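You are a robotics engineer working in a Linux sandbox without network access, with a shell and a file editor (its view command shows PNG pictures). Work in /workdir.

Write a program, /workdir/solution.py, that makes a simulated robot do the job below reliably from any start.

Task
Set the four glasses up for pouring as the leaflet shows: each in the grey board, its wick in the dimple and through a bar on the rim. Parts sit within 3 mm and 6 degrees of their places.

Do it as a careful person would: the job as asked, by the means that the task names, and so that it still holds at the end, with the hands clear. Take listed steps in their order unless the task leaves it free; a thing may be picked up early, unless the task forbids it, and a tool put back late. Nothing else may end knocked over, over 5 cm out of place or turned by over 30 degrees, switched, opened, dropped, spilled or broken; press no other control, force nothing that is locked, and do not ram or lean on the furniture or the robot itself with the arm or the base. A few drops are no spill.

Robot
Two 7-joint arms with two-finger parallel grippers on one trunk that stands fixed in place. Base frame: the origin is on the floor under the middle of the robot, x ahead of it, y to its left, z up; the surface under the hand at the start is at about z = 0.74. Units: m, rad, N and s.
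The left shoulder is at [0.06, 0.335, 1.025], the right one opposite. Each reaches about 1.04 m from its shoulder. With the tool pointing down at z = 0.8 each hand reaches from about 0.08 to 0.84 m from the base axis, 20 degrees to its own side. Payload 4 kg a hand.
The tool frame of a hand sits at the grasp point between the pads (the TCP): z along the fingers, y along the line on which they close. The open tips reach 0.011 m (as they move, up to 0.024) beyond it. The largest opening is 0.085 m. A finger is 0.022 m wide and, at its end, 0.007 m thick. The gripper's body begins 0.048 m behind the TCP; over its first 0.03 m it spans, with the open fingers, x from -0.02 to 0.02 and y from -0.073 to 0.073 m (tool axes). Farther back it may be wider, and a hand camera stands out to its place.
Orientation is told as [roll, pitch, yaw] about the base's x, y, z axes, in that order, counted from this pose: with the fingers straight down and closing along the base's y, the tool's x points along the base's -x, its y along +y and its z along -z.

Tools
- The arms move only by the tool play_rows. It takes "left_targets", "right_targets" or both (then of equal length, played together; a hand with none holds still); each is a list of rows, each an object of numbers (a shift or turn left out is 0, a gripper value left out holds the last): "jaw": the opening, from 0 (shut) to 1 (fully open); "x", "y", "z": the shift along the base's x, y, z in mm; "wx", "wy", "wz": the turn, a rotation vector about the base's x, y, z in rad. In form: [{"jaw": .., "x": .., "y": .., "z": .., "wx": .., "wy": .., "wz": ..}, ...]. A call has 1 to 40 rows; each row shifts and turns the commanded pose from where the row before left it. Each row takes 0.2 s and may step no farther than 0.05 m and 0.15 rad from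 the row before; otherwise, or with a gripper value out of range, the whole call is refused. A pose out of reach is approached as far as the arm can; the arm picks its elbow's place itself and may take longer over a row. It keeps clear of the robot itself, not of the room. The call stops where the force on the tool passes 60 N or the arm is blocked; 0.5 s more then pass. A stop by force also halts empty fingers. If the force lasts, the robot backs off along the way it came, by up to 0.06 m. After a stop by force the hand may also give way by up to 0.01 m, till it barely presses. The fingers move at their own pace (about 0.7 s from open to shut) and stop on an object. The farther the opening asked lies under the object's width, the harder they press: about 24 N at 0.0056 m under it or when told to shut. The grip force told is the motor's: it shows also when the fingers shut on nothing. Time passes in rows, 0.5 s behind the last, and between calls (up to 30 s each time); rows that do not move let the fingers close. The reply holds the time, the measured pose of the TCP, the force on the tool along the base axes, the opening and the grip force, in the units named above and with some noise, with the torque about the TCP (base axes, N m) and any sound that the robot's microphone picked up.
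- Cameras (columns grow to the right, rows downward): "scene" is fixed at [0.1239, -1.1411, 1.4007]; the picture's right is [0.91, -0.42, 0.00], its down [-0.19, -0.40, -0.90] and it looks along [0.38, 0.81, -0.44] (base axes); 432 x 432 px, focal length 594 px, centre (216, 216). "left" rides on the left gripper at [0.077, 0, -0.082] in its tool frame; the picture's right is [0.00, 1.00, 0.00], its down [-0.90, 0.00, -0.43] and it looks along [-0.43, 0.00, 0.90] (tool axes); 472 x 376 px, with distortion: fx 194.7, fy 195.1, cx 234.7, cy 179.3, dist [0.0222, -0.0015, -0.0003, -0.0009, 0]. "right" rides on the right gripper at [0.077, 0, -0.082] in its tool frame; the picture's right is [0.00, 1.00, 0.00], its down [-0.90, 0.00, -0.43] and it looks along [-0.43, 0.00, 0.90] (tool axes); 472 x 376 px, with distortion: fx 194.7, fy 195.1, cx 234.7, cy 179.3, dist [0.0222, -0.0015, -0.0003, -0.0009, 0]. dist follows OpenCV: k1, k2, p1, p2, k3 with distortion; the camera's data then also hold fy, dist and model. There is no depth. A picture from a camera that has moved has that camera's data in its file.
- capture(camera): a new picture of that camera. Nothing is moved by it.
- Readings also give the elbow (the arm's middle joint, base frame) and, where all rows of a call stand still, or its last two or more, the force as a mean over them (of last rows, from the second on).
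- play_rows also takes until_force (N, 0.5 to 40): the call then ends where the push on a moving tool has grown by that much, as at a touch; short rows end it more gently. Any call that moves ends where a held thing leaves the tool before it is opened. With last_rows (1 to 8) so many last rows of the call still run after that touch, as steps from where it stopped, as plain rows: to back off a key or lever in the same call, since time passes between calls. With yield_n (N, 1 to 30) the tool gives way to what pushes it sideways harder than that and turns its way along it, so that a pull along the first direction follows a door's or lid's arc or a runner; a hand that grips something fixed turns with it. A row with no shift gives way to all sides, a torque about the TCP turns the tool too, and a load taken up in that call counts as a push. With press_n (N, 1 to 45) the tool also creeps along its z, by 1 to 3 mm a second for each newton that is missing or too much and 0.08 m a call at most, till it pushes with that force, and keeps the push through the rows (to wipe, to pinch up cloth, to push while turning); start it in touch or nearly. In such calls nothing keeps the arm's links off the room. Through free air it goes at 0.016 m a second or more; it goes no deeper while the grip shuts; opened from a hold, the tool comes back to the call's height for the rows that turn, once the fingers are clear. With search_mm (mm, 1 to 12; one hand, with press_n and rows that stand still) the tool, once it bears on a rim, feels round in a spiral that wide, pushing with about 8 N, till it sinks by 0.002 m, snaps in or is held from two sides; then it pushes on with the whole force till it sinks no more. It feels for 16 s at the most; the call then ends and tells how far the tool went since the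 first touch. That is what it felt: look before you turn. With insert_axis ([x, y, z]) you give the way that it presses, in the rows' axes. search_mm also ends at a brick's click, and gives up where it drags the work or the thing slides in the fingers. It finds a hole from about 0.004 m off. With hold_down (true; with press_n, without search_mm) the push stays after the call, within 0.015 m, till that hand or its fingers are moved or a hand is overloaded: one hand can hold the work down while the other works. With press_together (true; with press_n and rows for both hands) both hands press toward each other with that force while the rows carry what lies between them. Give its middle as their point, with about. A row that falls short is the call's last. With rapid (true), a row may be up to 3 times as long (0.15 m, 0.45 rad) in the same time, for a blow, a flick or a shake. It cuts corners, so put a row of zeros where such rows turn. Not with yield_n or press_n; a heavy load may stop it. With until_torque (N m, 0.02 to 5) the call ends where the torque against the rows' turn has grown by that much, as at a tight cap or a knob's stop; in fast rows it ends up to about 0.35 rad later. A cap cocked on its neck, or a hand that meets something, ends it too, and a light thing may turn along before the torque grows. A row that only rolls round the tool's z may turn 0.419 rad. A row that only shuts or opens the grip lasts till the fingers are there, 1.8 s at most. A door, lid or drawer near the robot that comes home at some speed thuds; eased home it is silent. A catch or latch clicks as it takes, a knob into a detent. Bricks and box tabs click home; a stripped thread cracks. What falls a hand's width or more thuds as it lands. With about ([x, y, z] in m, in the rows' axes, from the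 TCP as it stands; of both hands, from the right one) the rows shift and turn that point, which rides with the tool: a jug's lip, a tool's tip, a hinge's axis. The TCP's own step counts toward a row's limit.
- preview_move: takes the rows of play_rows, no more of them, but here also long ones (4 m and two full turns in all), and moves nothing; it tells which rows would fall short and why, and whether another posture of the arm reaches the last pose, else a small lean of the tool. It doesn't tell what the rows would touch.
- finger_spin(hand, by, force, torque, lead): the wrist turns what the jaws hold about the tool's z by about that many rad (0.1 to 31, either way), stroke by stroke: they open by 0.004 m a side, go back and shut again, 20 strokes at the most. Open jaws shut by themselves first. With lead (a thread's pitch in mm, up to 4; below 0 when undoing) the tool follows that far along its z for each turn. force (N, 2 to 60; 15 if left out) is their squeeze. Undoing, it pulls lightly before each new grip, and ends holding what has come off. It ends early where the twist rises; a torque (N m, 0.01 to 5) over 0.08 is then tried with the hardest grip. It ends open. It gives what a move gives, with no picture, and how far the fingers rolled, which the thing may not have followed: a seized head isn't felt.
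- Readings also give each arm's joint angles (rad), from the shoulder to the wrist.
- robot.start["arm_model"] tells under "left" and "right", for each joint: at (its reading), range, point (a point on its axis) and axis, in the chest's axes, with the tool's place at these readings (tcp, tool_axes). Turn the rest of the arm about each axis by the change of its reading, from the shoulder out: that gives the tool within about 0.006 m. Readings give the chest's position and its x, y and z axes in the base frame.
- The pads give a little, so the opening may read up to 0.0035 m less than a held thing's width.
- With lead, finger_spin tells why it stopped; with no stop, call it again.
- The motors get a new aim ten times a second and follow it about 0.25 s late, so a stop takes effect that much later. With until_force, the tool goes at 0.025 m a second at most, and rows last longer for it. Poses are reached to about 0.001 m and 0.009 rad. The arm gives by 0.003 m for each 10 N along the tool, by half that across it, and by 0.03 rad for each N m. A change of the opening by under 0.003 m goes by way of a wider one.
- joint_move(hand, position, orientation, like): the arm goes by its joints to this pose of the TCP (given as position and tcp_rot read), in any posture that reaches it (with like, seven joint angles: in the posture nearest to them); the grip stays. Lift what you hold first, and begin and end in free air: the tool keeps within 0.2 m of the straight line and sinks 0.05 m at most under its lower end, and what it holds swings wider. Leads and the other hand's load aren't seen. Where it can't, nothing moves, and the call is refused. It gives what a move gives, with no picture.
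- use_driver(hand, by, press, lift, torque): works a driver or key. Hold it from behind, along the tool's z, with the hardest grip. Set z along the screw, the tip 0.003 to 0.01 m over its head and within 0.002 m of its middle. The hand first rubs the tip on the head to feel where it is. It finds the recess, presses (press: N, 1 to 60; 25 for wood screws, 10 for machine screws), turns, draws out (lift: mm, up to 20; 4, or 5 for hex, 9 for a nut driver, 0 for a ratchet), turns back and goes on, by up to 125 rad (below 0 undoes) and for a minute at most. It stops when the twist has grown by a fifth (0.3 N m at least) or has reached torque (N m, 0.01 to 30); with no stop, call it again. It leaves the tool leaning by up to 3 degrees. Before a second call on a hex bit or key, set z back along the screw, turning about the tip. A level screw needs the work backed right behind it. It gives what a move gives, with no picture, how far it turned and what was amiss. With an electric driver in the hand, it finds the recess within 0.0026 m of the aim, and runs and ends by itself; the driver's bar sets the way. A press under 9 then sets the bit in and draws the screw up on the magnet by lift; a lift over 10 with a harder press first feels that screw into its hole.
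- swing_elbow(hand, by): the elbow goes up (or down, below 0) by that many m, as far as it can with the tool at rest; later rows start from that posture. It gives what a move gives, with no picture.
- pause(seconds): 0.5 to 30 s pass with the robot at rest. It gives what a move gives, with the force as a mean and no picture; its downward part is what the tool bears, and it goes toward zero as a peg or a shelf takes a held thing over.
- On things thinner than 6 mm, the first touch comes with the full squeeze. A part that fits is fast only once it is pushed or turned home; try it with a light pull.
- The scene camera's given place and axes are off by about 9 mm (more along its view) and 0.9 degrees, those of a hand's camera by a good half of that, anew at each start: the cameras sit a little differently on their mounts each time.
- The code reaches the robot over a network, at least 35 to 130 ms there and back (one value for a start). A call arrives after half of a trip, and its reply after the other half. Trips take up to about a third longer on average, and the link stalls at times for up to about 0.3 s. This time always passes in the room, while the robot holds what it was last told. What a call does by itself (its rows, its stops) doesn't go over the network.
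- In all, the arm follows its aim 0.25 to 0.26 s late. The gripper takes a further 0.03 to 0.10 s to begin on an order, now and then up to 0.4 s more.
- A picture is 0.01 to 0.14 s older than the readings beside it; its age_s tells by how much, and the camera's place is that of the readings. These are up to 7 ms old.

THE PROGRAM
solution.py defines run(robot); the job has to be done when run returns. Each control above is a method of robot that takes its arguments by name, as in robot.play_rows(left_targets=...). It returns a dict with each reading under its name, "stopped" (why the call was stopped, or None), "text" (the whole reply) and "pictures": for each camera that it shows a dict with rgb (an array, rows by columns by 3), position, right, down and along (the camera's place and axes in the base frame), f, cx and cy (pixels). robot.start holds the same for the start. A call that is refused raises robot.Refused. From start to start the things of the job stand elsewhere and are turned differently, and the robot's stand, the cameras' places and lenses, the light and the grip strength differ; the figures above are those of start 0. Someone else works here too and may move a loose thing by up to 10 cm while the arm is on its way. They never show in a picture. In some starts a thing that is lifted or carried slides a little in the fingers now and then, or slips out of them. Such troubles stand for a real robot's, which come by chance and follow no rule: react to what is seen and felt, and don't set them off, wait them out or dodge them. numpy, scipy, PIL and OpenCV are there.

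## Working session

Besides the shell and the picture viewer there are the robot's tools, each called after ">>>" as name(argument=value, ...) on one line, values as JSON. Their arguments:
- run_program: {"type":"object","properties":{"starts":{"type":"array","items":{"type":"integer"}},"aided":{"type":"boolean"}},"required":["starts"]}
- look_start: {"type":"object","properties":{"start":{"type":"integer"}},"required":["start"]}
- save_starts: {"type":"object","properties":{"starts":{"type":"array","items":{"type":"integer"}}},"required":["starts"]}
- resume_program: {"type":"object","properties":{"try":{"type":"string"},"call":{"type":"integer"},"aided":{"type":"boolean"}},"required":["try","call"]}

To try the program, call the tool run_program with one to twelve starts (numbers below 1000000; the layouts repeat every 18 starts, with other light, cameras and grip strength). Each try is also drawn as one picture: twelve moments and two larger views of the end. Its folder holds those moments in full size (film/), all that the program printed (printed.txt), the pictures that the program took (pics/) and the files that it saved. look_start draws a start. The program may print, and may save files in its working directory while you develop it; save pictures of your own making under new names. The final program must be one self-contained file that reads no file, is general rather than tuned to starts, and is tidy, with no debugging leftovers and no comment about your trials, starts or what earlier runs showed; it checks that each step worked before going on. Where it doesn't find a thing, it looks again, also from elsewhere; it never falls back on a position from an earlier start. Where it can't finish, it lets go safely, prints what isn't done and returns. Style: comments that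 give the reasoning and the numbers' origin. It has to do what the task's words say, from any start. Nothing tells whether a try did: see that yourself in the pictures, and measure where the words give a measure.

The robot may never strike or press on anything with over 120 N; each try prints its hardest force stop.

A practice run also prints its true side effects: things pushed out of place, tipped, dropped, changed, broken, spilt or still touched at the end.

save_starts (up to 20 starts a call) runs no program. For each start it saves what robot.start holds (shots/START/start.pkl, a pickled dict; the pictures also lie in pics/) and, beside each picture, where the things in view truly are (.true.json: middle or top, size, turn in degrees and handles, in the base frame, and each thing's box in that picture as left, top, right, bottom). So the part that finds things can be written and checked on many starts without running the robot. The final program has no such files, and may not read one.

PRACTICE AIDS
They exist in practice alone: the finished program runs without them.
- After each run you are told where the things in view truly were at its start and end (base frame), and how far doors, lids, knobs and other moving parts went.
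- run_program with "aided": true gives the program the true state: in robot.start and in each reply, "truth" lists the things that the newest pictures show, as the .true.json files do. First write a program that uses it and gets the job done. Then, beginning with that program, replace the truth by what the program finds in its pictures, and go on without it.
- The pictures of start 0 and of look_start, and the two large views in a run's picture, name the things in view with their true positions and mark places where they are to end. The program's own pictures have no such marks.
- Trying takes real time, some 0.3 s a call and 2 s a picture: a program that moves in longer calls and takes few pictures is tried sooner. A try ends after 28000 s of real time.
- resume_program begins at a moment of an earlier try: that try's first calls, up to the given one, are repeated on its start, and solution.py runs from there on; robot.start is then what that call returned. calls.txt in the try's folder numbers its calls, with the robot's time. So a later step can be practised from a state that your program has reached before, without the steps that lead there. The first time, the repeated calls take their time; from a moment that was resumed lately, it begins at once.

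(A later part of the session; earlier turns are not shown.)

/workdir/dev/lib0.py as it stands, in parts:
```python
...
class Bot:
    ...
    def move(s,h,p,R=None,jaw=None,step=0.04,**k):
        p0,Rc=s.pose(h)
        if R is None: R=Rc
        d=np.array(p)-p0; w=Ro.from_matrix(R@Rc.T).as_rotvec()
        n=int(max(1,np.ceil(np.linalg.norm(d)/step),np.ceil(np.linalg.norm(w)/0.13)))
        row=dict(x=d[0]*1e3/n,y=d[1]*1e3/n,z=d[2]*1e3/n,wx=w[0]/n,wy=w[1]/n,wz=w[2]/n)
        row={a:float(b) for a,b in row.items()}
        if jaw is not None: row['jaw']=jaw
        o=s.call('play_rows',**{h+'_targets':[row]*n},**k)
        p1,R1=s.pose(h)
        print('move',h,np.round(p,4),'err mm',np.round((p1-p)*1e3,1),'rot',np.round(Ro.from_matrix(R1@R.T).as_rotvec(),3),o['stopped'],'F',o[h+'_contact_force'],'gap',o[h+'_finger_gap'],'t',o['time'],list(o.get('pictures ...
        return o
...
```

```bash
cd /workdir; ls runs/003_start4 runs/003_start4/pics | head -70; head -50 runs/003_start4/printed.txt | cut -c1-400; cat > dev/sheet.py <<'E'
import sys,pickle,cv2,numpy as np,glob
def load(f,c=None):
    if f.endswith('.png'): return cv2.imread(f)
    d=pickle.load(open(f,'rb'))
    p=list(d['pictures'].values())[0] if 'pictures' in d else d
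    return np.ascontiguousarray(p['rgb'][...,::-1])
if __name__=='__main__':
    out,sc,cols=sys.argv[1],float(sys.argv[2]),int(sys.argv[3])
    fs=sys.argv[4:]; crop=None; flip=False
    if fs[0].startswith('crop='): crop=[int(v) for v in fs[0][5:].split(',')]; fs=fs[1:]
    if fs[0]=='flip': flip=True; fs=fs[1:]
    ims=[]
    for f in fs:
        im=load(f)
        if crop: im=im[crop[1]:crop[3],crop[0]:crop[2]]
        if flip: im=im[::-1,::-1]
        im=cv2.resize(im,None,fx=sc,fy=sc,interpolation=cv2.INTER_CUBIC)
        cv2.putText(im,f.split('/')[-1][:-4],(3,14),0,0.5,(0,255,0),1)
        ims.append(im)
    H=max(i.shape[0] for i in ims);W=max(i.shape[1] for i in ims)
    ims=[cv2.copyMakeBorder(i,0,H-i.shape[0],0,W-i.shape[1],0) for i in ims]
    while len(ims)%cols: ims.append(np.zeros_like(ims[0]))
    cv2.imwrite(out,np.vstack([np.hstack(ims[i:i+cols]) for i in range(0,len(ims),cols)]))
E
R=runs/003_start4; python3 dev/sheet.py v/a.png 1.8 2 flip $R/leaf{0,1,2,3}.pkl; python3 dev/sheet.py v/b.png 1.6 2 $R/{glass0,glass1,glass2,wick0}.pkl;  python3 dev/sheet.py v/c.png 1.6 2 $R/{wick1,board0,bar0,bar1}.pkl
```

```text
runs/003_start4:
bar0.pkl
bar1.pkl
board0.pkl
calls.txt
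film
film.png
glass0.pkl
glass1.pkl
glass2.pkl
leaf0.pkl
leaf1.pkl
leaf2.pkl
leaf3.pkl
leaf4.pkl
pics
printed.txt
solution.py
wick0.pkl
wick1.pkl

runs/003_start4/pics:
000_left.json
000_left.png
000_right.json
000_right.png
000_scene.json
000_scene.png
003_right.json
003_right.png
006_right.json
006_right.png
008_right.json
008_right.png
010_right.json
010_right.png
012_right.json
012_right.png
017_right.json
017_right.png
019_right.json
019_right.png
024_right.json
024_right.png
028_right.json
028_right.png
030_right.json
030_right.png
034_right.json
034_right.png
037_right.json
037_right.png
041_right.json
041_right.png
dict_keys(['stopped', 'text', 'time', 'left_position', 'left_tcp_rot', 'left_contact_force', 'left_wrist_torque', 'left_finger_gap', 'left_gripper_force', 'left_joint angles', 'left_elbow', 'right_position', 'right_tcp_rot', 'right_contact_force', 'right_wrist_torque', 'right_finger_gap', 'right_gripper_force', 'right_joint angles', 'right_elbow', 'chest position', 'chest axes', 'truth', 'pictures
move right [ 0.55 -0.2   1.  ] err mm [-0.7 -0.8  0.8] rot [0. 0. 0.] None F [-0.1, -0.7, 0.0] gap 0.0851 t 2.0 []
time: 2.0
left_position: [0.4991, 0.2153, 1.0308]
left_tcp_rot: [0.0, 0.0, 0.0]
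left_contact_force: [0.7, -0.6, -1.5]
left_wrist_torque: [-0.02, 0.03, 0.01]
left_finger_gap: 0.0854
left_gripper_force: 0.1
left_joint angles: [-0.29, 0.496, -0.871, 1.438, 0.38, 1.382, 2.55]
left_elbow: [0.2462, 0.3947, 1.3972]
right_position: [0.5493, -0.2008, 1.0008]
right_tcp_rot: [0.0, -0.002, 0.0]
right_contact_force: [-0.1, -0.7, 0.0]
right_wrist_torque: [0.0, -0.02, -0.01]
right_finger_gap: 0.0851
right_gripper_force: 0.1
right_joint angles: [-0.248, 0.682, -0.962, 1.314, 0.552, 1.417, 2.457]
right_elbow: [0.3089, -0.4002, 1.3558]
right joints allow a turn about the tool's z of: [6.283, -0.873]
chest position: [-0.0001, -0.0, 1.0247]
chest axes: [[1.0, 0.0, 0.0], [0.0, 1.0, 0.0], [0.0, 0.0, 1.0]]
dict_keys(['stopped', 'text', 'time', 'left_position', 'left_tcp_rot', 'left_contact_force', 'left_wrist_torque', 'left_finger_gap', 'left_gripper_force', 'left_joint angles', 'left_elbow', 'right_position', 'right_tcp_rot', 'right_contact_force', 'right_wrist_torque', 'right_finger_gap', 'right_gripper_force', 'right_joint angles', 'right_elbow', "right joints allow a turn about the tool's z of",
move right [ 0.6  -0.2   0.98] err mm [ 0.2  1.4 -0.8] rot [-0.003  0.002 -0.005] None F [0.1, -0.4, 0.3] gap 0.0851 t 4.7 []
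taken
move right [ 0.74 -0.12  0.94] err mm [-0.5 -0.8 -0.3] rot [0.002 0.002 0.006] None F [0.1, -0.5, 0.4] gap 0.0851 t 6.4 []
move right [ 0.74 -0.3   0.94] err mm [0.4 0.7 1.1] rot [ 0.003 -0.003  0.001] None F [-0.4, -0.3, 0.1] gap 0.0851 t 8.2 []
move right [ 0.72 -0.3   0.88] err mm [-0.2  0.3 -0.9] rot [ 0.003 -0.003 -0.001] None F [0.2, -0.5, 0.0] gap 0.0851 t 9.7 []
move right [ 0.72 -0.18  0.88] err mm [ 1.2 -1.3 -0.3] rot [-0.004  0.005 -0.005] None F [0.7, 0.1, 0.5] gap 0.0851 t 11.1 []
move right [ 0.6  -0.2   0.98] err mm [-0.8  1.6 -0.1] rot [ 0.005 -0.001  0.005] None F [1.0, -0.5, 0.0] gap 0.0851 t 13.3 []
move right [0.637 0.049 0.9  ] err mm [ 1.3 -0.9  0. ] rot [-0.003  0.003 -0.001] None F [-0.1, -0.7, -1.0] gap 0.0851 t 15.3 []
move right [0.68  0.049 0.83 ] err mm [-0.8 -0.2 -0.6] rot [ 0.003  0.    -0.001] None F [-0.2, -0.8, -1.0] gap 0.0851 t 16.8 []
move right [0.637 0.049 0.83 ] err mm [ 0.7 -0.4  0.7] rot [-0.002 -0.006  0.001] None F [1.2, -1.0, 0.0] gap 0.0851 t 18.2 []
move right [0.637 0.049 0.9  ] err mm [-0.6  0.3 -0.1] rot [ 0.002  0.004 -0.001] None F [0.4, -1.0, -0.7] gap 0.0851 t 19.4 []
move right [ 0.55  -0.011  0.9  ] err mm [-0.5  1.4  1.2] rot [ 0.002 -0.005  0.001] None F [-0.7, 0.7, 0.6] gap 0.0851 t 20.7 []
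move right [ 0.55  -0.011  0.83 ] err mm [ 0.4 -0.6 -0.4] rot [-0.003  0.005 -0.   ] None F [0.4, 0.0, 0.7] gap 0.0851 t 21.7 []
move right [ 0.55  -0.011  0.9  ] err mm [-0.6 -0.2 -0.4] rot [0.001 0.    0.   ] None F [-0.5, -0.2, -0.5] gap 0.0851 t 22.9 []
move right [ 0.501 -0.128  0.9  ] err mm [-0.7  0.7  0.9] rot [ 0.002 -0.004 -0.001] None F [-1.2, -1.3, 0.7] gap 0.0851 t 24.3 []
move right [ 0.501 -0.128  0.86 ] err mm [ 0.8 -0.5 -0.4] rot [-0.004  0.004 -0.   ] None F [0.4, 1.2, 0.0] gap 0.0851 t 25.5 []
move right [ 0.63 -0.2   0.9 ] err mm [-0.6  0.1  0. ] rot [0. 0. 0.] None F [-0.9, 0.2, -0.8] gap 0.0851 t 27.8 []
move right [ 0.66 -0.2   0.82] err mm [ 1.5 -1.2 -0.4] rot [0.002 0.    0.   ] None F [0.3, -0.2, -1.1] gap 0.0851 t 29.8 []
move right [ 0.64 -0.41  0.85] err mm [-0.4  1.9 -0.7] rot [-0.002 -0.    -0.   ] None F [0.1, -0.1, -0.3] gap 0.0851 t 32.5 []
move right [ 0.64 -0.41  0.78] err mm [ 0.1 -1.3  1.3] rot [0.002 0.    0.   ] None F [-0.9, 0.2, -0.2] gap 0.0851 t 34.3 []
move right [ 0.64 -0.41  0.85] err mm [ 0.2 -0.5 -0.3] rot [0. 0. 0.] None F [0.2, -0.2, -1.2] gap 0.0851 t 35.5 []
move right [ 0.62 -0.48  0.8 ] err mm [-1.   1.   0.2] rot [ 0.002 -0.002  0.001] None F [-0.3, 0.6, -0.4] gap 0.0851 t 38.1 []
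move right [ 0.6 -0.3  1. ] err mm [ 0.3 -1.  -0.5] rot [-0.005  0.002  0.   ] None F [1.1, -0.4, 0.7] gap 0.0851 t 42.0 []
```

View /workdir/v/a.png

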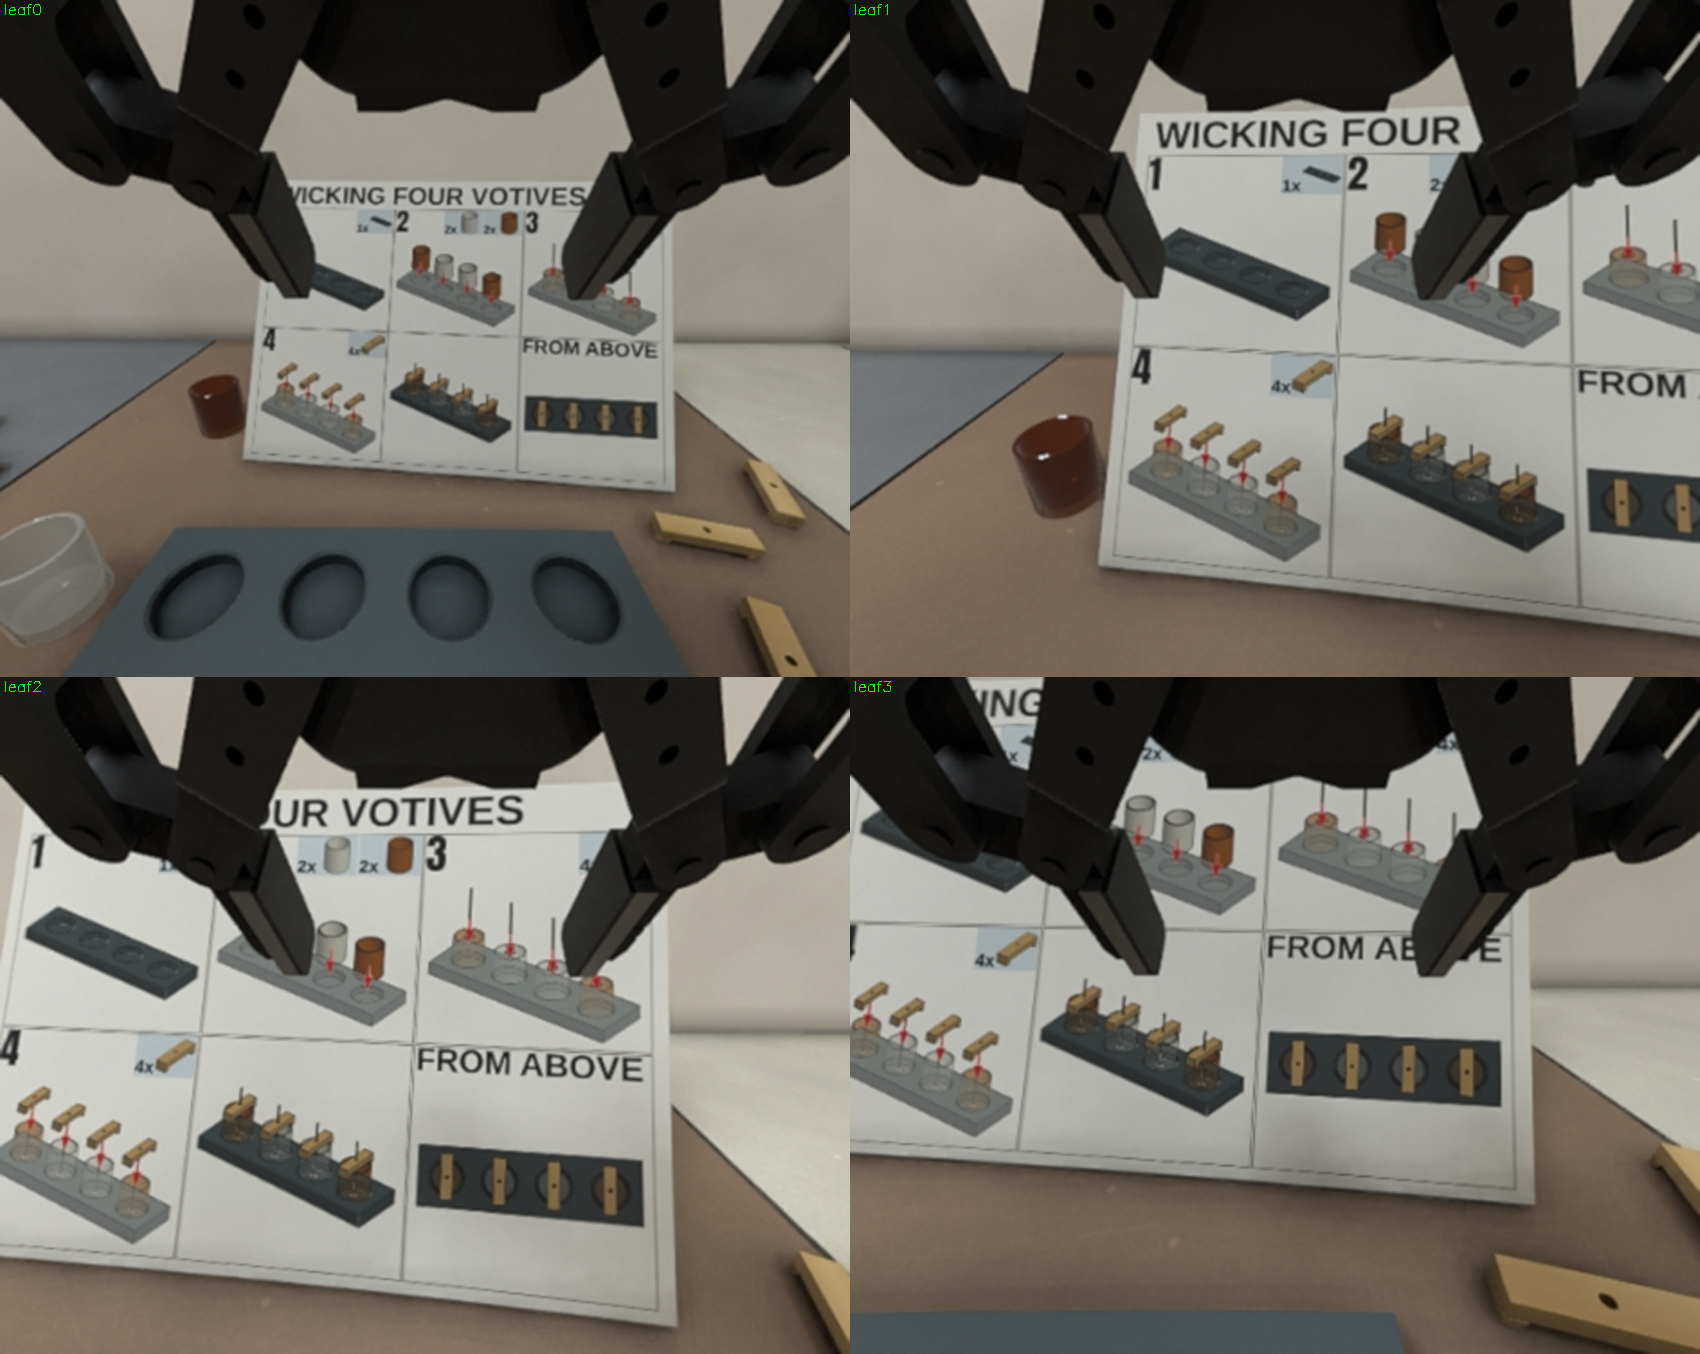

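View /workdir/v/b.png

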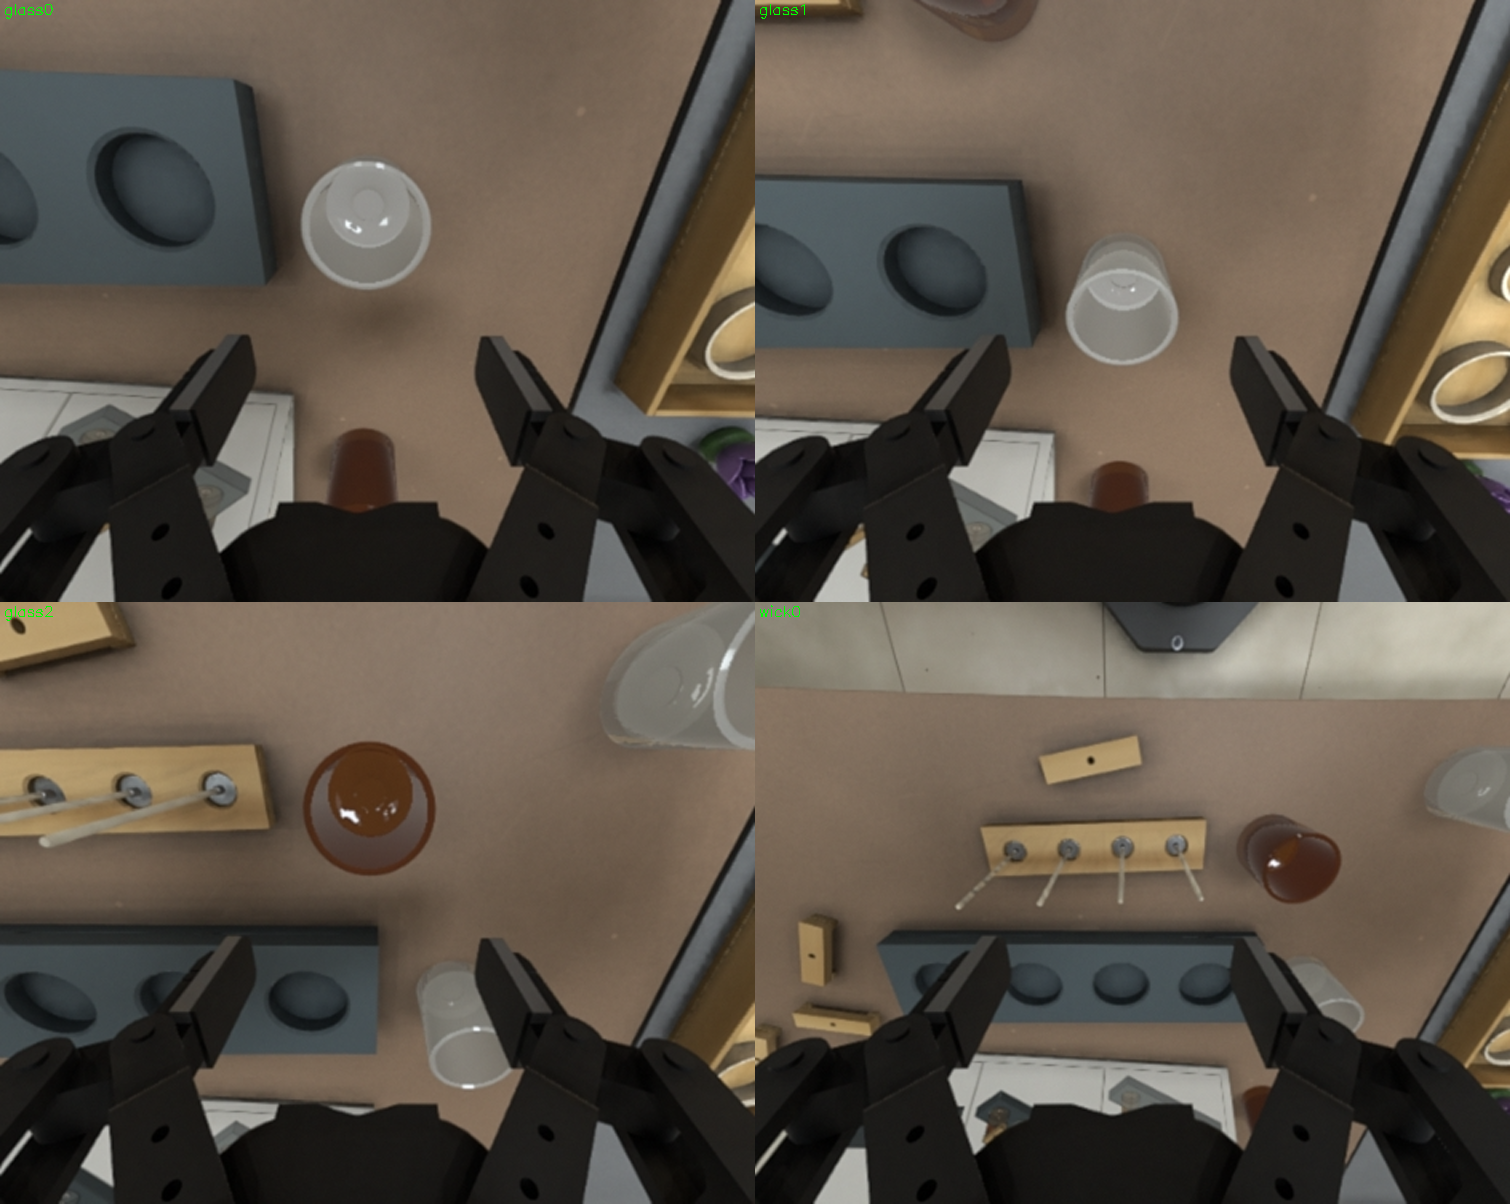

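View /workdir/v/c.png

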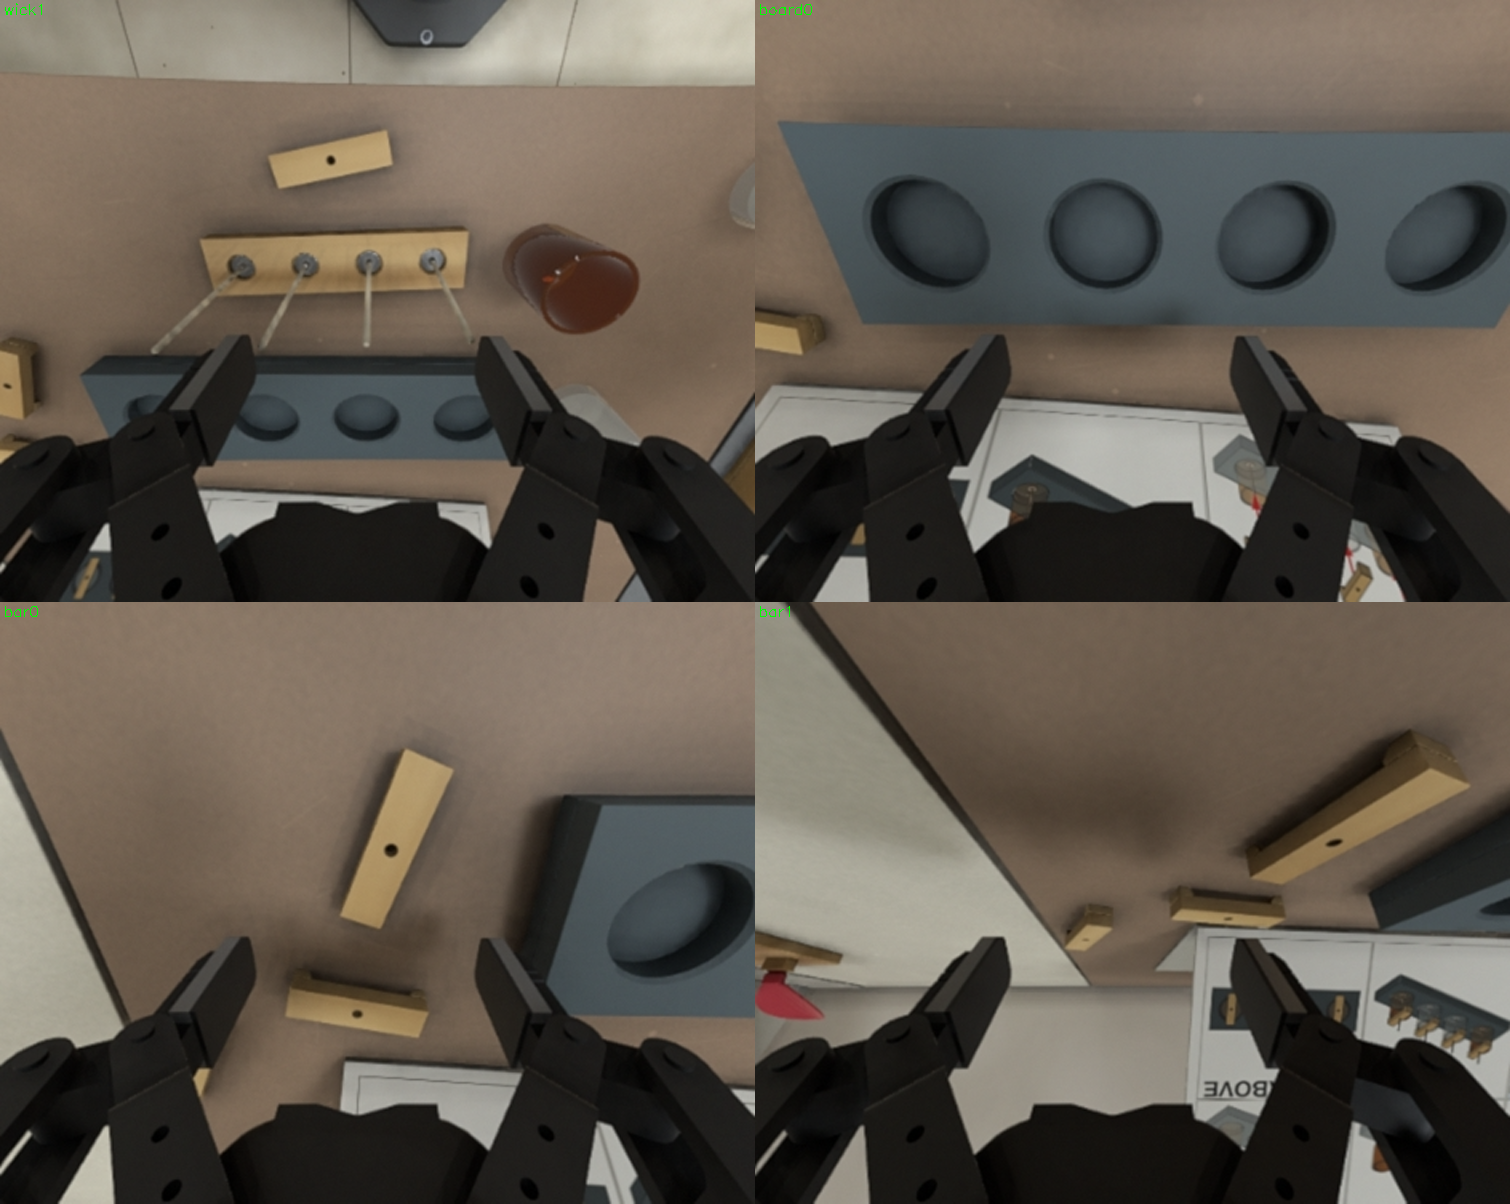

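```bash
cd /workdir; cat > dev/lib1.py <<'E'
import numpy as np, pickle, cv2, time
from scipy.spatial.transform import Rotation as Ro
R0=np.diag([-1.,1,-1])
def rot(rpy): return Ro.from_euler('xyz',rpy).as_matrix()@R0
def ori(yaw,tilt=0,roll=0): return Ro.from_euler('z',yaw).as_matrix()@Ro.from_euler('y',-tilt).as_matrix()@Ro.from_euler('x',roll).as_matrix()@R0
class Bot:
    def __init__(s,robot):
        s.r=robot; s.last=robot.start; s.n=0; s.v=True
        s.cmd={h:s.pose(h) for h in ('left','right')}
    def pose(s,h): return np.array(s.last[h+'_position']), rot(s.last[h+'_tcp_rot'])
    def call(s,name,**k):
        o=getattr(s.r,name)(**k); s.last={**s.last,**o}; return o
    def move(s,h,p,R=None,jaw=None,step=0.04,long=0,**k):
        p0,Rc=s.cmd[h]; p=np.array(p,float)
        if R is None: R=Rc
        d=p-p0; w=Ro.from_matrix(R@Rc.T).as_rotvec()
        if long and w[2]*long<0 : w=w*(1-2*np.pi/np.linalg.norm(w))
        n=int(max(1,np.ceil(np.linalg.norm(d)/step),np.ceil(np.linalg.norm(w)/0.13)))
        row=dict(x=d[0]*1e3/n,y=d[1]*1e3/n,z=d[2]*1e3/n,wx=w[0]/n,wy=w[1]/n,wz=w[2]/n)
        row={a:float(b) for a,b in row.items()}
        if jaw is not None: row['jaw']=jaw
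        o=s.call('play_rows',**{h+'_targets':[row]*n},**k)
        p1,R1=s.pose(h)
        s.cmd[h]=(p,R) if not o['stopped'] else (p1,R1)
        if s.v or o['stopped']: print('move',h,np.round(p,4),'at',p1,'err',np.round((p1-p)*1e3,1),'rot',np.round(Ro.from_matrix(R1@R.T).as_rotvec(),3),o['stopped'],'F',o[h+'_contact_force'],'gap',o[h+'_finger_gap'],o[h+'_gripper_force'],'t',o['time'],[ (k,v) for k,v in o.items() if 'sound' in k])
        return o
    def rel(s,h,d,**k): return s.move(h,s.cmd[h][0]+np.array(d),**k)
    def jaw(s,h,j,n=1):
        o=s.call('play_rows',**{h+'_targets':[dict(jaw=j)]*n})
        print('jaw',j,o[h+'_finger_gap'],o[h+'_gripper_force'],o[h+'_position'],o['time']); return o
    def cap(s,c,tag):
        o=s.call('capture',camera=c)
        pickle.dump(s.last,open(f'{tag}.pkl','wb'))
        return o['pictures'][c]
E
cat dev/lib1.py > solution.py; cat >> solution.py <<'E'
def run(robot):
    b=Bot(robot); h='right'
    b.move(h,[0.55,-0.2,0.95],rot([0,0,0]))
    for i in range(3): print(b.call('pause',seconds=0.5)['right_position'])
    for d in ([.0005,0,0],)*4+([-.0005,0,0],)*4+([0,.0003,0],)*4+([0,-.0003,0],)*4+([0,0,-.0005],)*3: b.rel(h,d)
    # hand geometry
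    b.move(h,[0.5,-0.15,0.9],rot([0,0,0]))
    b.move('left',[0.5,0.10,1.05],ori(-np.pi/2,1.25))
    b.cap('left','g0'); b.jaw(h,0.0); b.cap('left','g1'); b.cap(h,'f0'); b.jaw(h,0.25); b.cap(h,'f25')
    b.move(h,[0.5,-0.15,0.9],ori(-np.pi/2)); b.cap('left','g2'); b.jaw(h,1.0); b.cap('left','g3'); b.cap(h,'f100'); b.jaw(h,0.7); b.cap('left','g4');b.cap(h,'f70')
    b.move('left',[0.35,0.45,1.05],ori(0))
    b.move(h,[0.62,-0.2,0.95],ori(-np.pi+0.01),jaw=1.0); b.cap(h,'o0'); print(b.last)
    b.move(h,[0.55,-0.2,0.95],ori(-np.pi+0.01,-0.3)); b.cap(h,'o1')
    b.move(h,[0.63,-0.17,0.85],ori(-np.pi/2),jaw=0.0)
    b.move(h,[0.63,-0.17,0.795]); o=b.move(h,[0.63,-0.17,0.76],step=0.002,until_force=3); print(o['text'])
    b.call('pause',seconds=0.5); print(b.last['right_position'],b.last['right_contact_force'])
    b.move(h,[0.63,-0.17,0.80]); b.move(h,[0.63,-0.208,0.80]); b.move(h,[0.63,-0.208,0.785]); b.move(h,[0.63,-0.208,0.75],step=0.002,until_force=3)
    b.move(h,[0.63,-0.208,0.85]); b.move(h,[0.53,-0.35,0.85]); b.move(h,[0.53,-0.35,0.77]); b.move(h,[0.53,-0.35,0.74],step=0.002,until_force=3)
    b.move(h,[0.53,-0.35,0.9])
E
```

```text
(no output)
```

>>> run_program(starts=[4], aided=true)

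```text
start 4: the program ran to its end; ended at 67 s after 57 calls; force stops 0; side effects: none; picture: runs/004_start4/film.png
truly, at the start (base frame, m): amber glass middle [0.501, -0.011, 0.769], turned 166.0 degrees; tabbed wick middle [0.499, -0.086, 0.795], turned -87.0 degrees; wick bar middle [0.439, -0.15, 0.747], turned -78.0 degrees; frosted glass middle [0.637, 0.049, 0.769], turned -3.0 degrees; tabbed wick middle [0.501, -0.128, 0.795], turned -87.0 degrees; wick bar middle [0.734, -0.508, 0.747], turned -23.0 degrees; frosted glass middle [0.454, 0.123, 0.769], turned -136.0 degrees; tabbed wick middle [0.503, -0.17, 0.795], turned -87.0 degrees; wick bar middle [0.603, -0.402, 0.747], turned -21.0 degrees; amber glass middle [0.832, 0.045, 0.769], turned 137.0 degrees; tabbed wick middle [0.505, -0.212, 0.795], turned -87.0 degrees; wick bar middle [0.687, -0.416, 0.747], turned 77.0 degrees; wick rest middle [0.502, -0.149, 0.746], turned -87.0 degrees; pouring board middle [0.63, -0.17, 0.752], turned -90.0 degrees; gift tray middle [0.602, 0.375, 0.755], turned -90.0 degrees; leaflet middle [0.848, -0.223, 0.873], turned -95.0 degrees
truly, at the end (base frame, m): amber glass middle [0.501, -0.011, 0.769], turned 166.0 degrees; tabbed wick middle [0.499, -0.086, 0.795], turned -87.0 degrees; wick bar middle [0.439, -0.15, 0.747], turned -78.0 degrees; frosted glass middle [0.637, 0.049, 0.769], turned -3.0 degrees; tabbed wick middle [0.501, -0.128, 0.795], turned -87.0 degrees; wick bar middle [0.734, -0.508, 0.747], turned -23.0 degrees; frosted glass middle [0.454, 0.123, 0.769], turned -136.0 degrees; tabbed wick middle [0.503, -0.17, 0.795], turned -87.0 degrees; wick bar middle [0.603, -0.402, 0.747], turned -21.0 degrees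; amber glass middle [0.832, 0.045, 0.769], turned 137.0 degrees; tabbed wick middle [0.505, -0.212, 0.795], turned -87.0 degrees; wick bar middle [0.687, -0.416, 0.747], turned 77.0 degrees; pouring board middle [0.63, -0.17, 0.752], turned -90.0 degrees; wick rest middle [0.502, -0.149, 0.746], turned -87.0 degrees; leaflet middle [0.848, -0.223, 0.873], turned -95.0 degrees; gift tray middle [0.602, 0.375, 0.755], turned -90.0 degrees
t_finger_gap: 0.0854
left_gripper_force: 0.0
left_joint angles: [-1.264, 0.757, -1.806, 1.724, 0.752, 1.801, 2.377]
left_elbow: [0.1332, 0.6048, 1.3343]
right_position: [0.6298, -0.1689, 0.7887]
right_tcp_rot: [-0.002, 0.002, -1.573]
right_contact_force: [-0.7, 0.1, 0.8]
right_wrist_torque: [0.0, 0.01, -0.02]
right_finger_gap: 0.0
right_gripper_force: 18.6
right_joint angles: [0.058, 0.974, -0.438, 1.25, 0.424, 1.009, 1.016]
right_elbow: [0.4031, -0.3165, 1.2629]
right joints allow a turn about the tool's z of: [4.887, -2.443]
chest position: [-0.0001, -0.0, 1.0247]
chest axes: [[1.0, 0.0, 0.0], [0.0, 1.0, 0.0], [0.0, 0.0, 1.0]]
stopped in row 5 (right hand): the force on the tool changed by as much as was asked; the commanded pose now lies on the row's line, as far along as the tool got
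[0.6299, -0.1688, 0.7887] [0.6, -0.4, 0.0]
move right [ 0.63 -0.17  0.8 ] at [ 0.6296 -0.1704  0.8005] err [-0.4 -0.4  0.5] rot [ 0.001 -0.002 -0.   ] None F [0.7, 0.6, -0.4] gap 0.0 18.7 t 53.5 []
move right [ 0.63  -0.208  0.8  ] at [ 0.6304 -0.2068  0.8001] err [0.4 1.2 0.1] rot [0. 0. 0.] None F [0.6, 0.1, 0.4] gap 0.0 18.2 t 55.1 []
move right [ 0.63  -0.208  0.785] at [ 0.631  -0.2079  0.7842] err [ 1.   0.1 -0.8] rot [0. 0. 0.] None F [0.7, 0.1, 0.0] gap 0.0 18.7 t 56.7 []
move right [ 0.63  -0.208  0.75 ] at [ 0.6303 -0.208   0.7758] err [ 0.3  0.  25.8] rot [0. 0. 0.] stopped in row 7 (right hand): the force on the tool changed by as much as was asked; the commanded pose now lies on the row's line, as far along as the tool got F [-0.6, -0.4, 0.8] gap 0.0 19.0 t 58.8 []
move right [ 0.63  -0.208  0.85 ] at [ 0.6307 -0.2085  0.8498] err [ 0.7 -0.5 -0.2] rot [ 0.001 -0.    -0.   ] None F [-0.1, -0.1, -0.8] gap 0.0 18.1 t 59.9 []
move right [ 0.53 -0.35  0.85] at [ 0.5302 -0.3498  0.8508] err [0.2 0.2 0.8] rot [ 0.004 -0.004 -0.   ] None F [0.5, 0.5, 1.0] gap 0.0 18.2 t 61.5 []
move right [ 0.53 -0.35  0.77] at [ 0.5304 -0.3504  0.7712] err [ 0.4 -0.4  1.2] rot [0. 0. 0.] None F [0.0, -0.2, -0.4] gap 0.0 18.3 t 63.3 []
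move right [ 0.53 -0.35  0.74] at [ 0.5305 -0.3508  0.7641] err [ 0.5 -0.8 24.1] rot [0. 0. 0.] stopped in row 6 (right hand): the force on the tool changed by as much as was asked; the commanded pose now lies on the row's line, as far along as the tool got F [-0.1, -0.2, 0.0] gap 0.0 18.3 t 65.0 []
move right [ 0.53 -0.35  0.9 ] at [ 0.5298 -0.3495  0.8997] err [-0.2  0.5 -0.3] rot [ 0.002 -0.002 -0.   ] None F [-0.3, -0.6, 0.4] gap 0.0 19.0 t 66.5 []
```

```bash
cd /workdir; R=runs/004_start4; grep -E '^(move|jaw|\[)' $R/printed.txt | cut -c1-170; python3 dev/sheet.py v/a.png 1.6 2 flip $R/g{0,1,2,3}.pkl; python3 dev/sheet.py v/b.png 1.2 3 $R/{f0,f25,f70,f100,o0,o1}.pkl
```

```text
move right [ 0.55 -0.2   0.95] at [ 0.5492 -0.2005  0.95  ] err [-0.8 -0.5  0. ] rot [ 0.    -0.002  0.   ] None F [-0.1, -0.7, 0.0] gap 0.0851 0.1 t 2.0 []
[0.5492, -0.2005, 0.9499]
[0.5492, -0.2005, 0.9499]
[0.5492, -0.2005, 0.9499]
move right [ 0.5505 -0.2     0.95  ] at [ 0.55   -0.2001  0.95  ] err [-0.5 -0.1  0. ] rot [0. 0. 0.] None F [0.2, 0.6, 0.8] gap 0.0851 0.0 t 6.1 []
move right [ 0.551 -0.2    0.95 ] at [ 0.55   -0.2001  0.95  ] err [-1.  -0.1  0. ] rot [ 0.    -0.002  0.   ] None F [-0.2, -0.1, -0.4] gap 0.0851 0.2 t 7.0 []
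move right [ 0.5515 -0.2     0.95  ] at [ 0.5516 -0.2005  0.9501] err [ 0.1 -0.5  0.1] rot [0. 0. 0.] None F [0.2, 0.7, -0.6] gap 0.0851 0.0 t 8.0 []
move right [ 0.552 -0.2    0.95 ] at [ 0.5517 -0.2005  0.9501] err [-0.3 -0.5  0.1] rot [ 0.    -0.002  0.   ] None F [-0.2, 0.2, 0.5] gap 0.0851 0.1 t 8.9 []
move right [ 0.5515 -0.2     0.95  ] at [ 0.5517 -0.2005  0.9501] err [ 0.2 -0.5  0.1] rot [ 0.    -0.002  0.   ] None F [-0.3, -0.4, -0.1] gap 0.0851 0.0 t 10.4 []
move right [ 0.551 -0.2    0.95 ] at [ 0.5509 -0.1992  0.95  ] err [-0.1  0.8  0. ] rot [ 0.    -0.002  0.   ] None F [1.1, -0.4, 0.4] gap 0.0851 0.0 t 11.3 []
move right [ 0.5505 -0.2     0.95  ] at [ 0.5509 -0.1993  0.9501] err [0.4 0.7 0.1] rot [ 0.    -0.002  0.   ] None F [0.5, -0.6, -0.7] gap 0.0851 0.0 t 12.1 []
move right [ 0.55 -0.2   0.95] at [ 0.55   -0.2     0.9502] err [0.  0.  0.2] rot [ 0.    -0.002  0.   ] None F [0.4, 0.2, -0.8] gap 0.0851 0.0 t 12.9 []
move right [ 0.55   -0.1997  0.95  ] at [ 0.5495 -0.1988  0.95  ] err [-0.5  0.9  0. ] rot [0. 0. 0.] None F [0.3, 0.0, -0.2] gap 0.0851 0.0 t 13.7 []
move right [ 0.55   -0.1994  0.95  ] at [ 0.5496 -0.1989  0.9502] err [-0.4  0.5  0.2] rot [ 0.    -0.002  0.   ] None F [-0.5, -0.5, -0.3] gap 0.0851 0.0 t 14.6 []
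move right [ 0.55   -0.1991  0.95  ] at [ 0.5495 -0.1989  0.9501] err [-0.5  0.2  0.1] rot [ 0.    -0.002  0.   ] None F [0.6, 0.3, 0.4] gap 0.0851 0.1 t 15.4 []
move right [ 0.55   -0.1988  0.95  ] at [ 0.5495 -0.1989  0.9501] err [-0.5 -0.1  0.1] rot [ 0.    -0.002  0.   ] None F [0.0, -0.8, -0.3] gap 0.0851 0.2 t 16.2 []
move right [ 0.55   -0.1991  0.95  ] at [ 0.5495 -0.1989  0.9501] err [-0.5  0.2  0.1] rot [ 0.    -0.002  0.   ] None F [-0.4, -0.1, 0.3] gap 0.0851 0.0 t 17.1 []
move right [ 0.55   -0.1994  0.95  ] at [ 0.5495 -0.1989  0.9501] err [-0.5  0.5  0.1] rot [ 0.    -0.002  0.   ] None F [-0.8, 0.7, 0.3] gap 0.0851 0.1 t 17.9 []
move right [ 0.55   -0.1997  0.95  ] at [ 0.5495 -0.1989  0.9501] err [-0.5  0.8  0.1] rot [ 0.    -0.002  0.   ] None F [-0.7, -0.4, -0.5] gap 0.0851 0.1 t 18.7 []
move right [ 0.55 -0.2   0.95] at [ 0.5495 -0.1989  0.9501] err [-0.5  1.1  0.1] rot [ 0.    -0.002  0.   ] None F [0.0, -0.3, 0.0] gap 0.0851 0.1 t 19.6 []
move right [ 0.55   -0.2     0.9495] at [ 0.5496 -0.1992  0.949 ] err [-0.4  0.8 -0.5] rot [ 0.    -0.002  0.   ] None F [0.1, -0.5, -0.4] gap 0.0851 0.0 t 20.4 []
move right [ 0.55  -0.2    0.949] at [ 0.5495 -0.1992  0.949 ] err [-0.5  0.8 -0. ] rot [ 0.    -0.002  0.   ] None F [-0.1, -0.1, 0.0] gap 0.0851 0.0 t 21.2 []
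move right [ 0.55   -0.2     0.9485] at [ 0.55   -0.1999  0.9483] err [ 0.   0.1 -0.2] rot [ 0.    -0.002  0.   ] None F [0.0, 0.6, -0.6] gap 0.0851 0.0 t 22.1 []
move right [ 0.5  -0.15  0.9 ] at [ 0.5009 -0.1499  0.899 ] err [ 0.9  0.1 -1. ] rot [-0.002 -0.002 -0.002] None F [-0.6, -0.2, 0.5] gap 0.0851 0.1 t 23.3 []
move left [0.5  0.1  1.05] at [0.4996 0.1148 1.0482] err [-0.4 14.8 -1.8] rot [0.13  0.135 0.185] None F [0.7, 1.2, 0.8] gap 0.0854 0.0 t 27.6 []
jaw 0.0 0.0001 19.4 [0.501, -0.15, 0.8993] 29.2
jaw 0.25 0.0208 0.1 [0.501, -0.15, 0.8993] 30.5
move right [ 0.5  -0.15  0.9 ] at [ 0.4994 -0.149   0.8994] err [-0.6  1.  -0.6] rot [ 0.     0.    -0.002] None F [-0.2, 0.0, 0.3] gap 0.0208 0.1 t 33.9 []
jaw 1.0 0.0854 0.0 [0.4994, -0.1493, 0.8992] 35.5
jaw 0.7 0.0593 0.2 [0.4994, -0.1493, 0.8992] 36.9
move left [0.35 0.45 1.05] at [0.3482 0.4647 1.0497] err [-1.8 14.7 -0.3] rot [0.128 0.131 0.186] None F [-0.8, 0.3, -0.5] gap 0.0854 0.0 t 40.8 []
move right [ 0.62 -0.2   0.95] at [ 0.6187 -0.1985  0.9492] err [-1.3  1.5 -0.8] rot [0.002 0.    0.001] None F [0.7, -0.5, 0.4] gap 0.0851 0.0 t 44.0 []
move right [ 0.55 -0.2   0.95] at [ 0.5496 -0.1985  0.949 ] err [-0.4  1.5 -1. ] rot [ 0.    -0.004 -0.001] None F [0.4, -0.5, -0.4] gap 0.0851 0.1 t 45.4 []
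move right [ 0.63 -0.17  0.85] at [ 0.6303 -0.1685  0.8491] err [ 0.3  1.5 -0.9] rot [ 0.003  0.002 -0.002] None F [0.4, 0.7, -0.1] gap 0.0 18.5 t 48.8 []
move right [ 0.63  -0.17   0.795] at [ 0.6301 -0.1695  0.7941] err [ 0.1  0.5 -0.9] rot [ 0.002  0.002 -0.002] None F [0.3, 0.8, 0.1] gap 0.0 18.6 t 49.8 []
move right [ 0.63 -0.17  0.76] at [ 0.6298 -0.1689  0.7887] err [-0.2  1.1 28.7] rot [ 0.002  0.002 -0.002] stopped in row 5 (right hand): the force on the tool changed b
[0.6299, -0.1688, 0.7887] [0.6, -0.4, 0.0]
move right [ 0.63 -0.17  0.8 ] at [ 0.6296 -0.1704  0.8005] err [-0.4 -0.4  0.5] rot [ 0.001 -0.002 -0.   ] None F [0.7, 0.6, -0.4] gap 0.0 18.7 t 53.5 []
move right [ 0.63  -0.208  0.8  ] at [ 0.6304 -0.2068  0.8001] err [0.4 1.2 0.1] rot [0. 0. 0.] None F [0.6, 0.1, 0.4] gap 0.0 18.2 t 55.1 []
move right [ 0.63  -0.208  0.785] at [ 0.631  -0.2079  0.7842] err [ 1.   0.1 -0.8] rot [0. 0. 0.] None F [0.7, 0.1, 0.0] gap 0.0 18.7 t 56.7 []
move right [ 0.63  -0.208  0.75 ] at [ 0.6303 -0.208   0.7758] err [ 0.3  0.  25.8] rot [0. 0. 0.] stopped in row 7 (right hand): the force on the tool changed by as much
move right [ 0.63  -0.208  0.85 ] at [ 0.6307 -0.2085  0.8498] err [ 0.7 -0.5 -0.2] rot [ 0.001 -0.    -0.   ] None F [-0.1, -0.1, -0.8] gap 0.0 18.1 t 59.9 []
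move right [ 0.53 -0.35  0.85] at [ 0.5302 -0.3498  0.8508] err [0.2 0.2 0.8] rot [ 0.004 -0.004 -0.   ] None F [0.5, 0.5, 1.0] gap 0.0 18.2 t 61.5 []
move right [ 0.53 -0.35  0.77] at [ 0.5304 -0.3504  0.7712] err [ 0.4 -0.4  1.2] rot [0. 0. 0.] None F [0.0, -0.2, -0.4] gap 0.0 18.3 t 63.3 []
move right [ 0.53 -0.35  0.74] at [ 0.5305 -0.3508  0.7641] err [ 0.5 -0.8 24.1] rot [0. 0. 0.] stopped in row 6 (right hand): the force on the tool changed by as much as
move right [ 0.53 -0.35  0.9 ] at [ 0.5298 -0.3495  0.8997] err [-0.2  0.5 -0.3] rot [ 0.002 -0.002 -0.   ] None F [-0.3, -0.6, 0.4] gap 0.0 19.0 t 66.5 []
```

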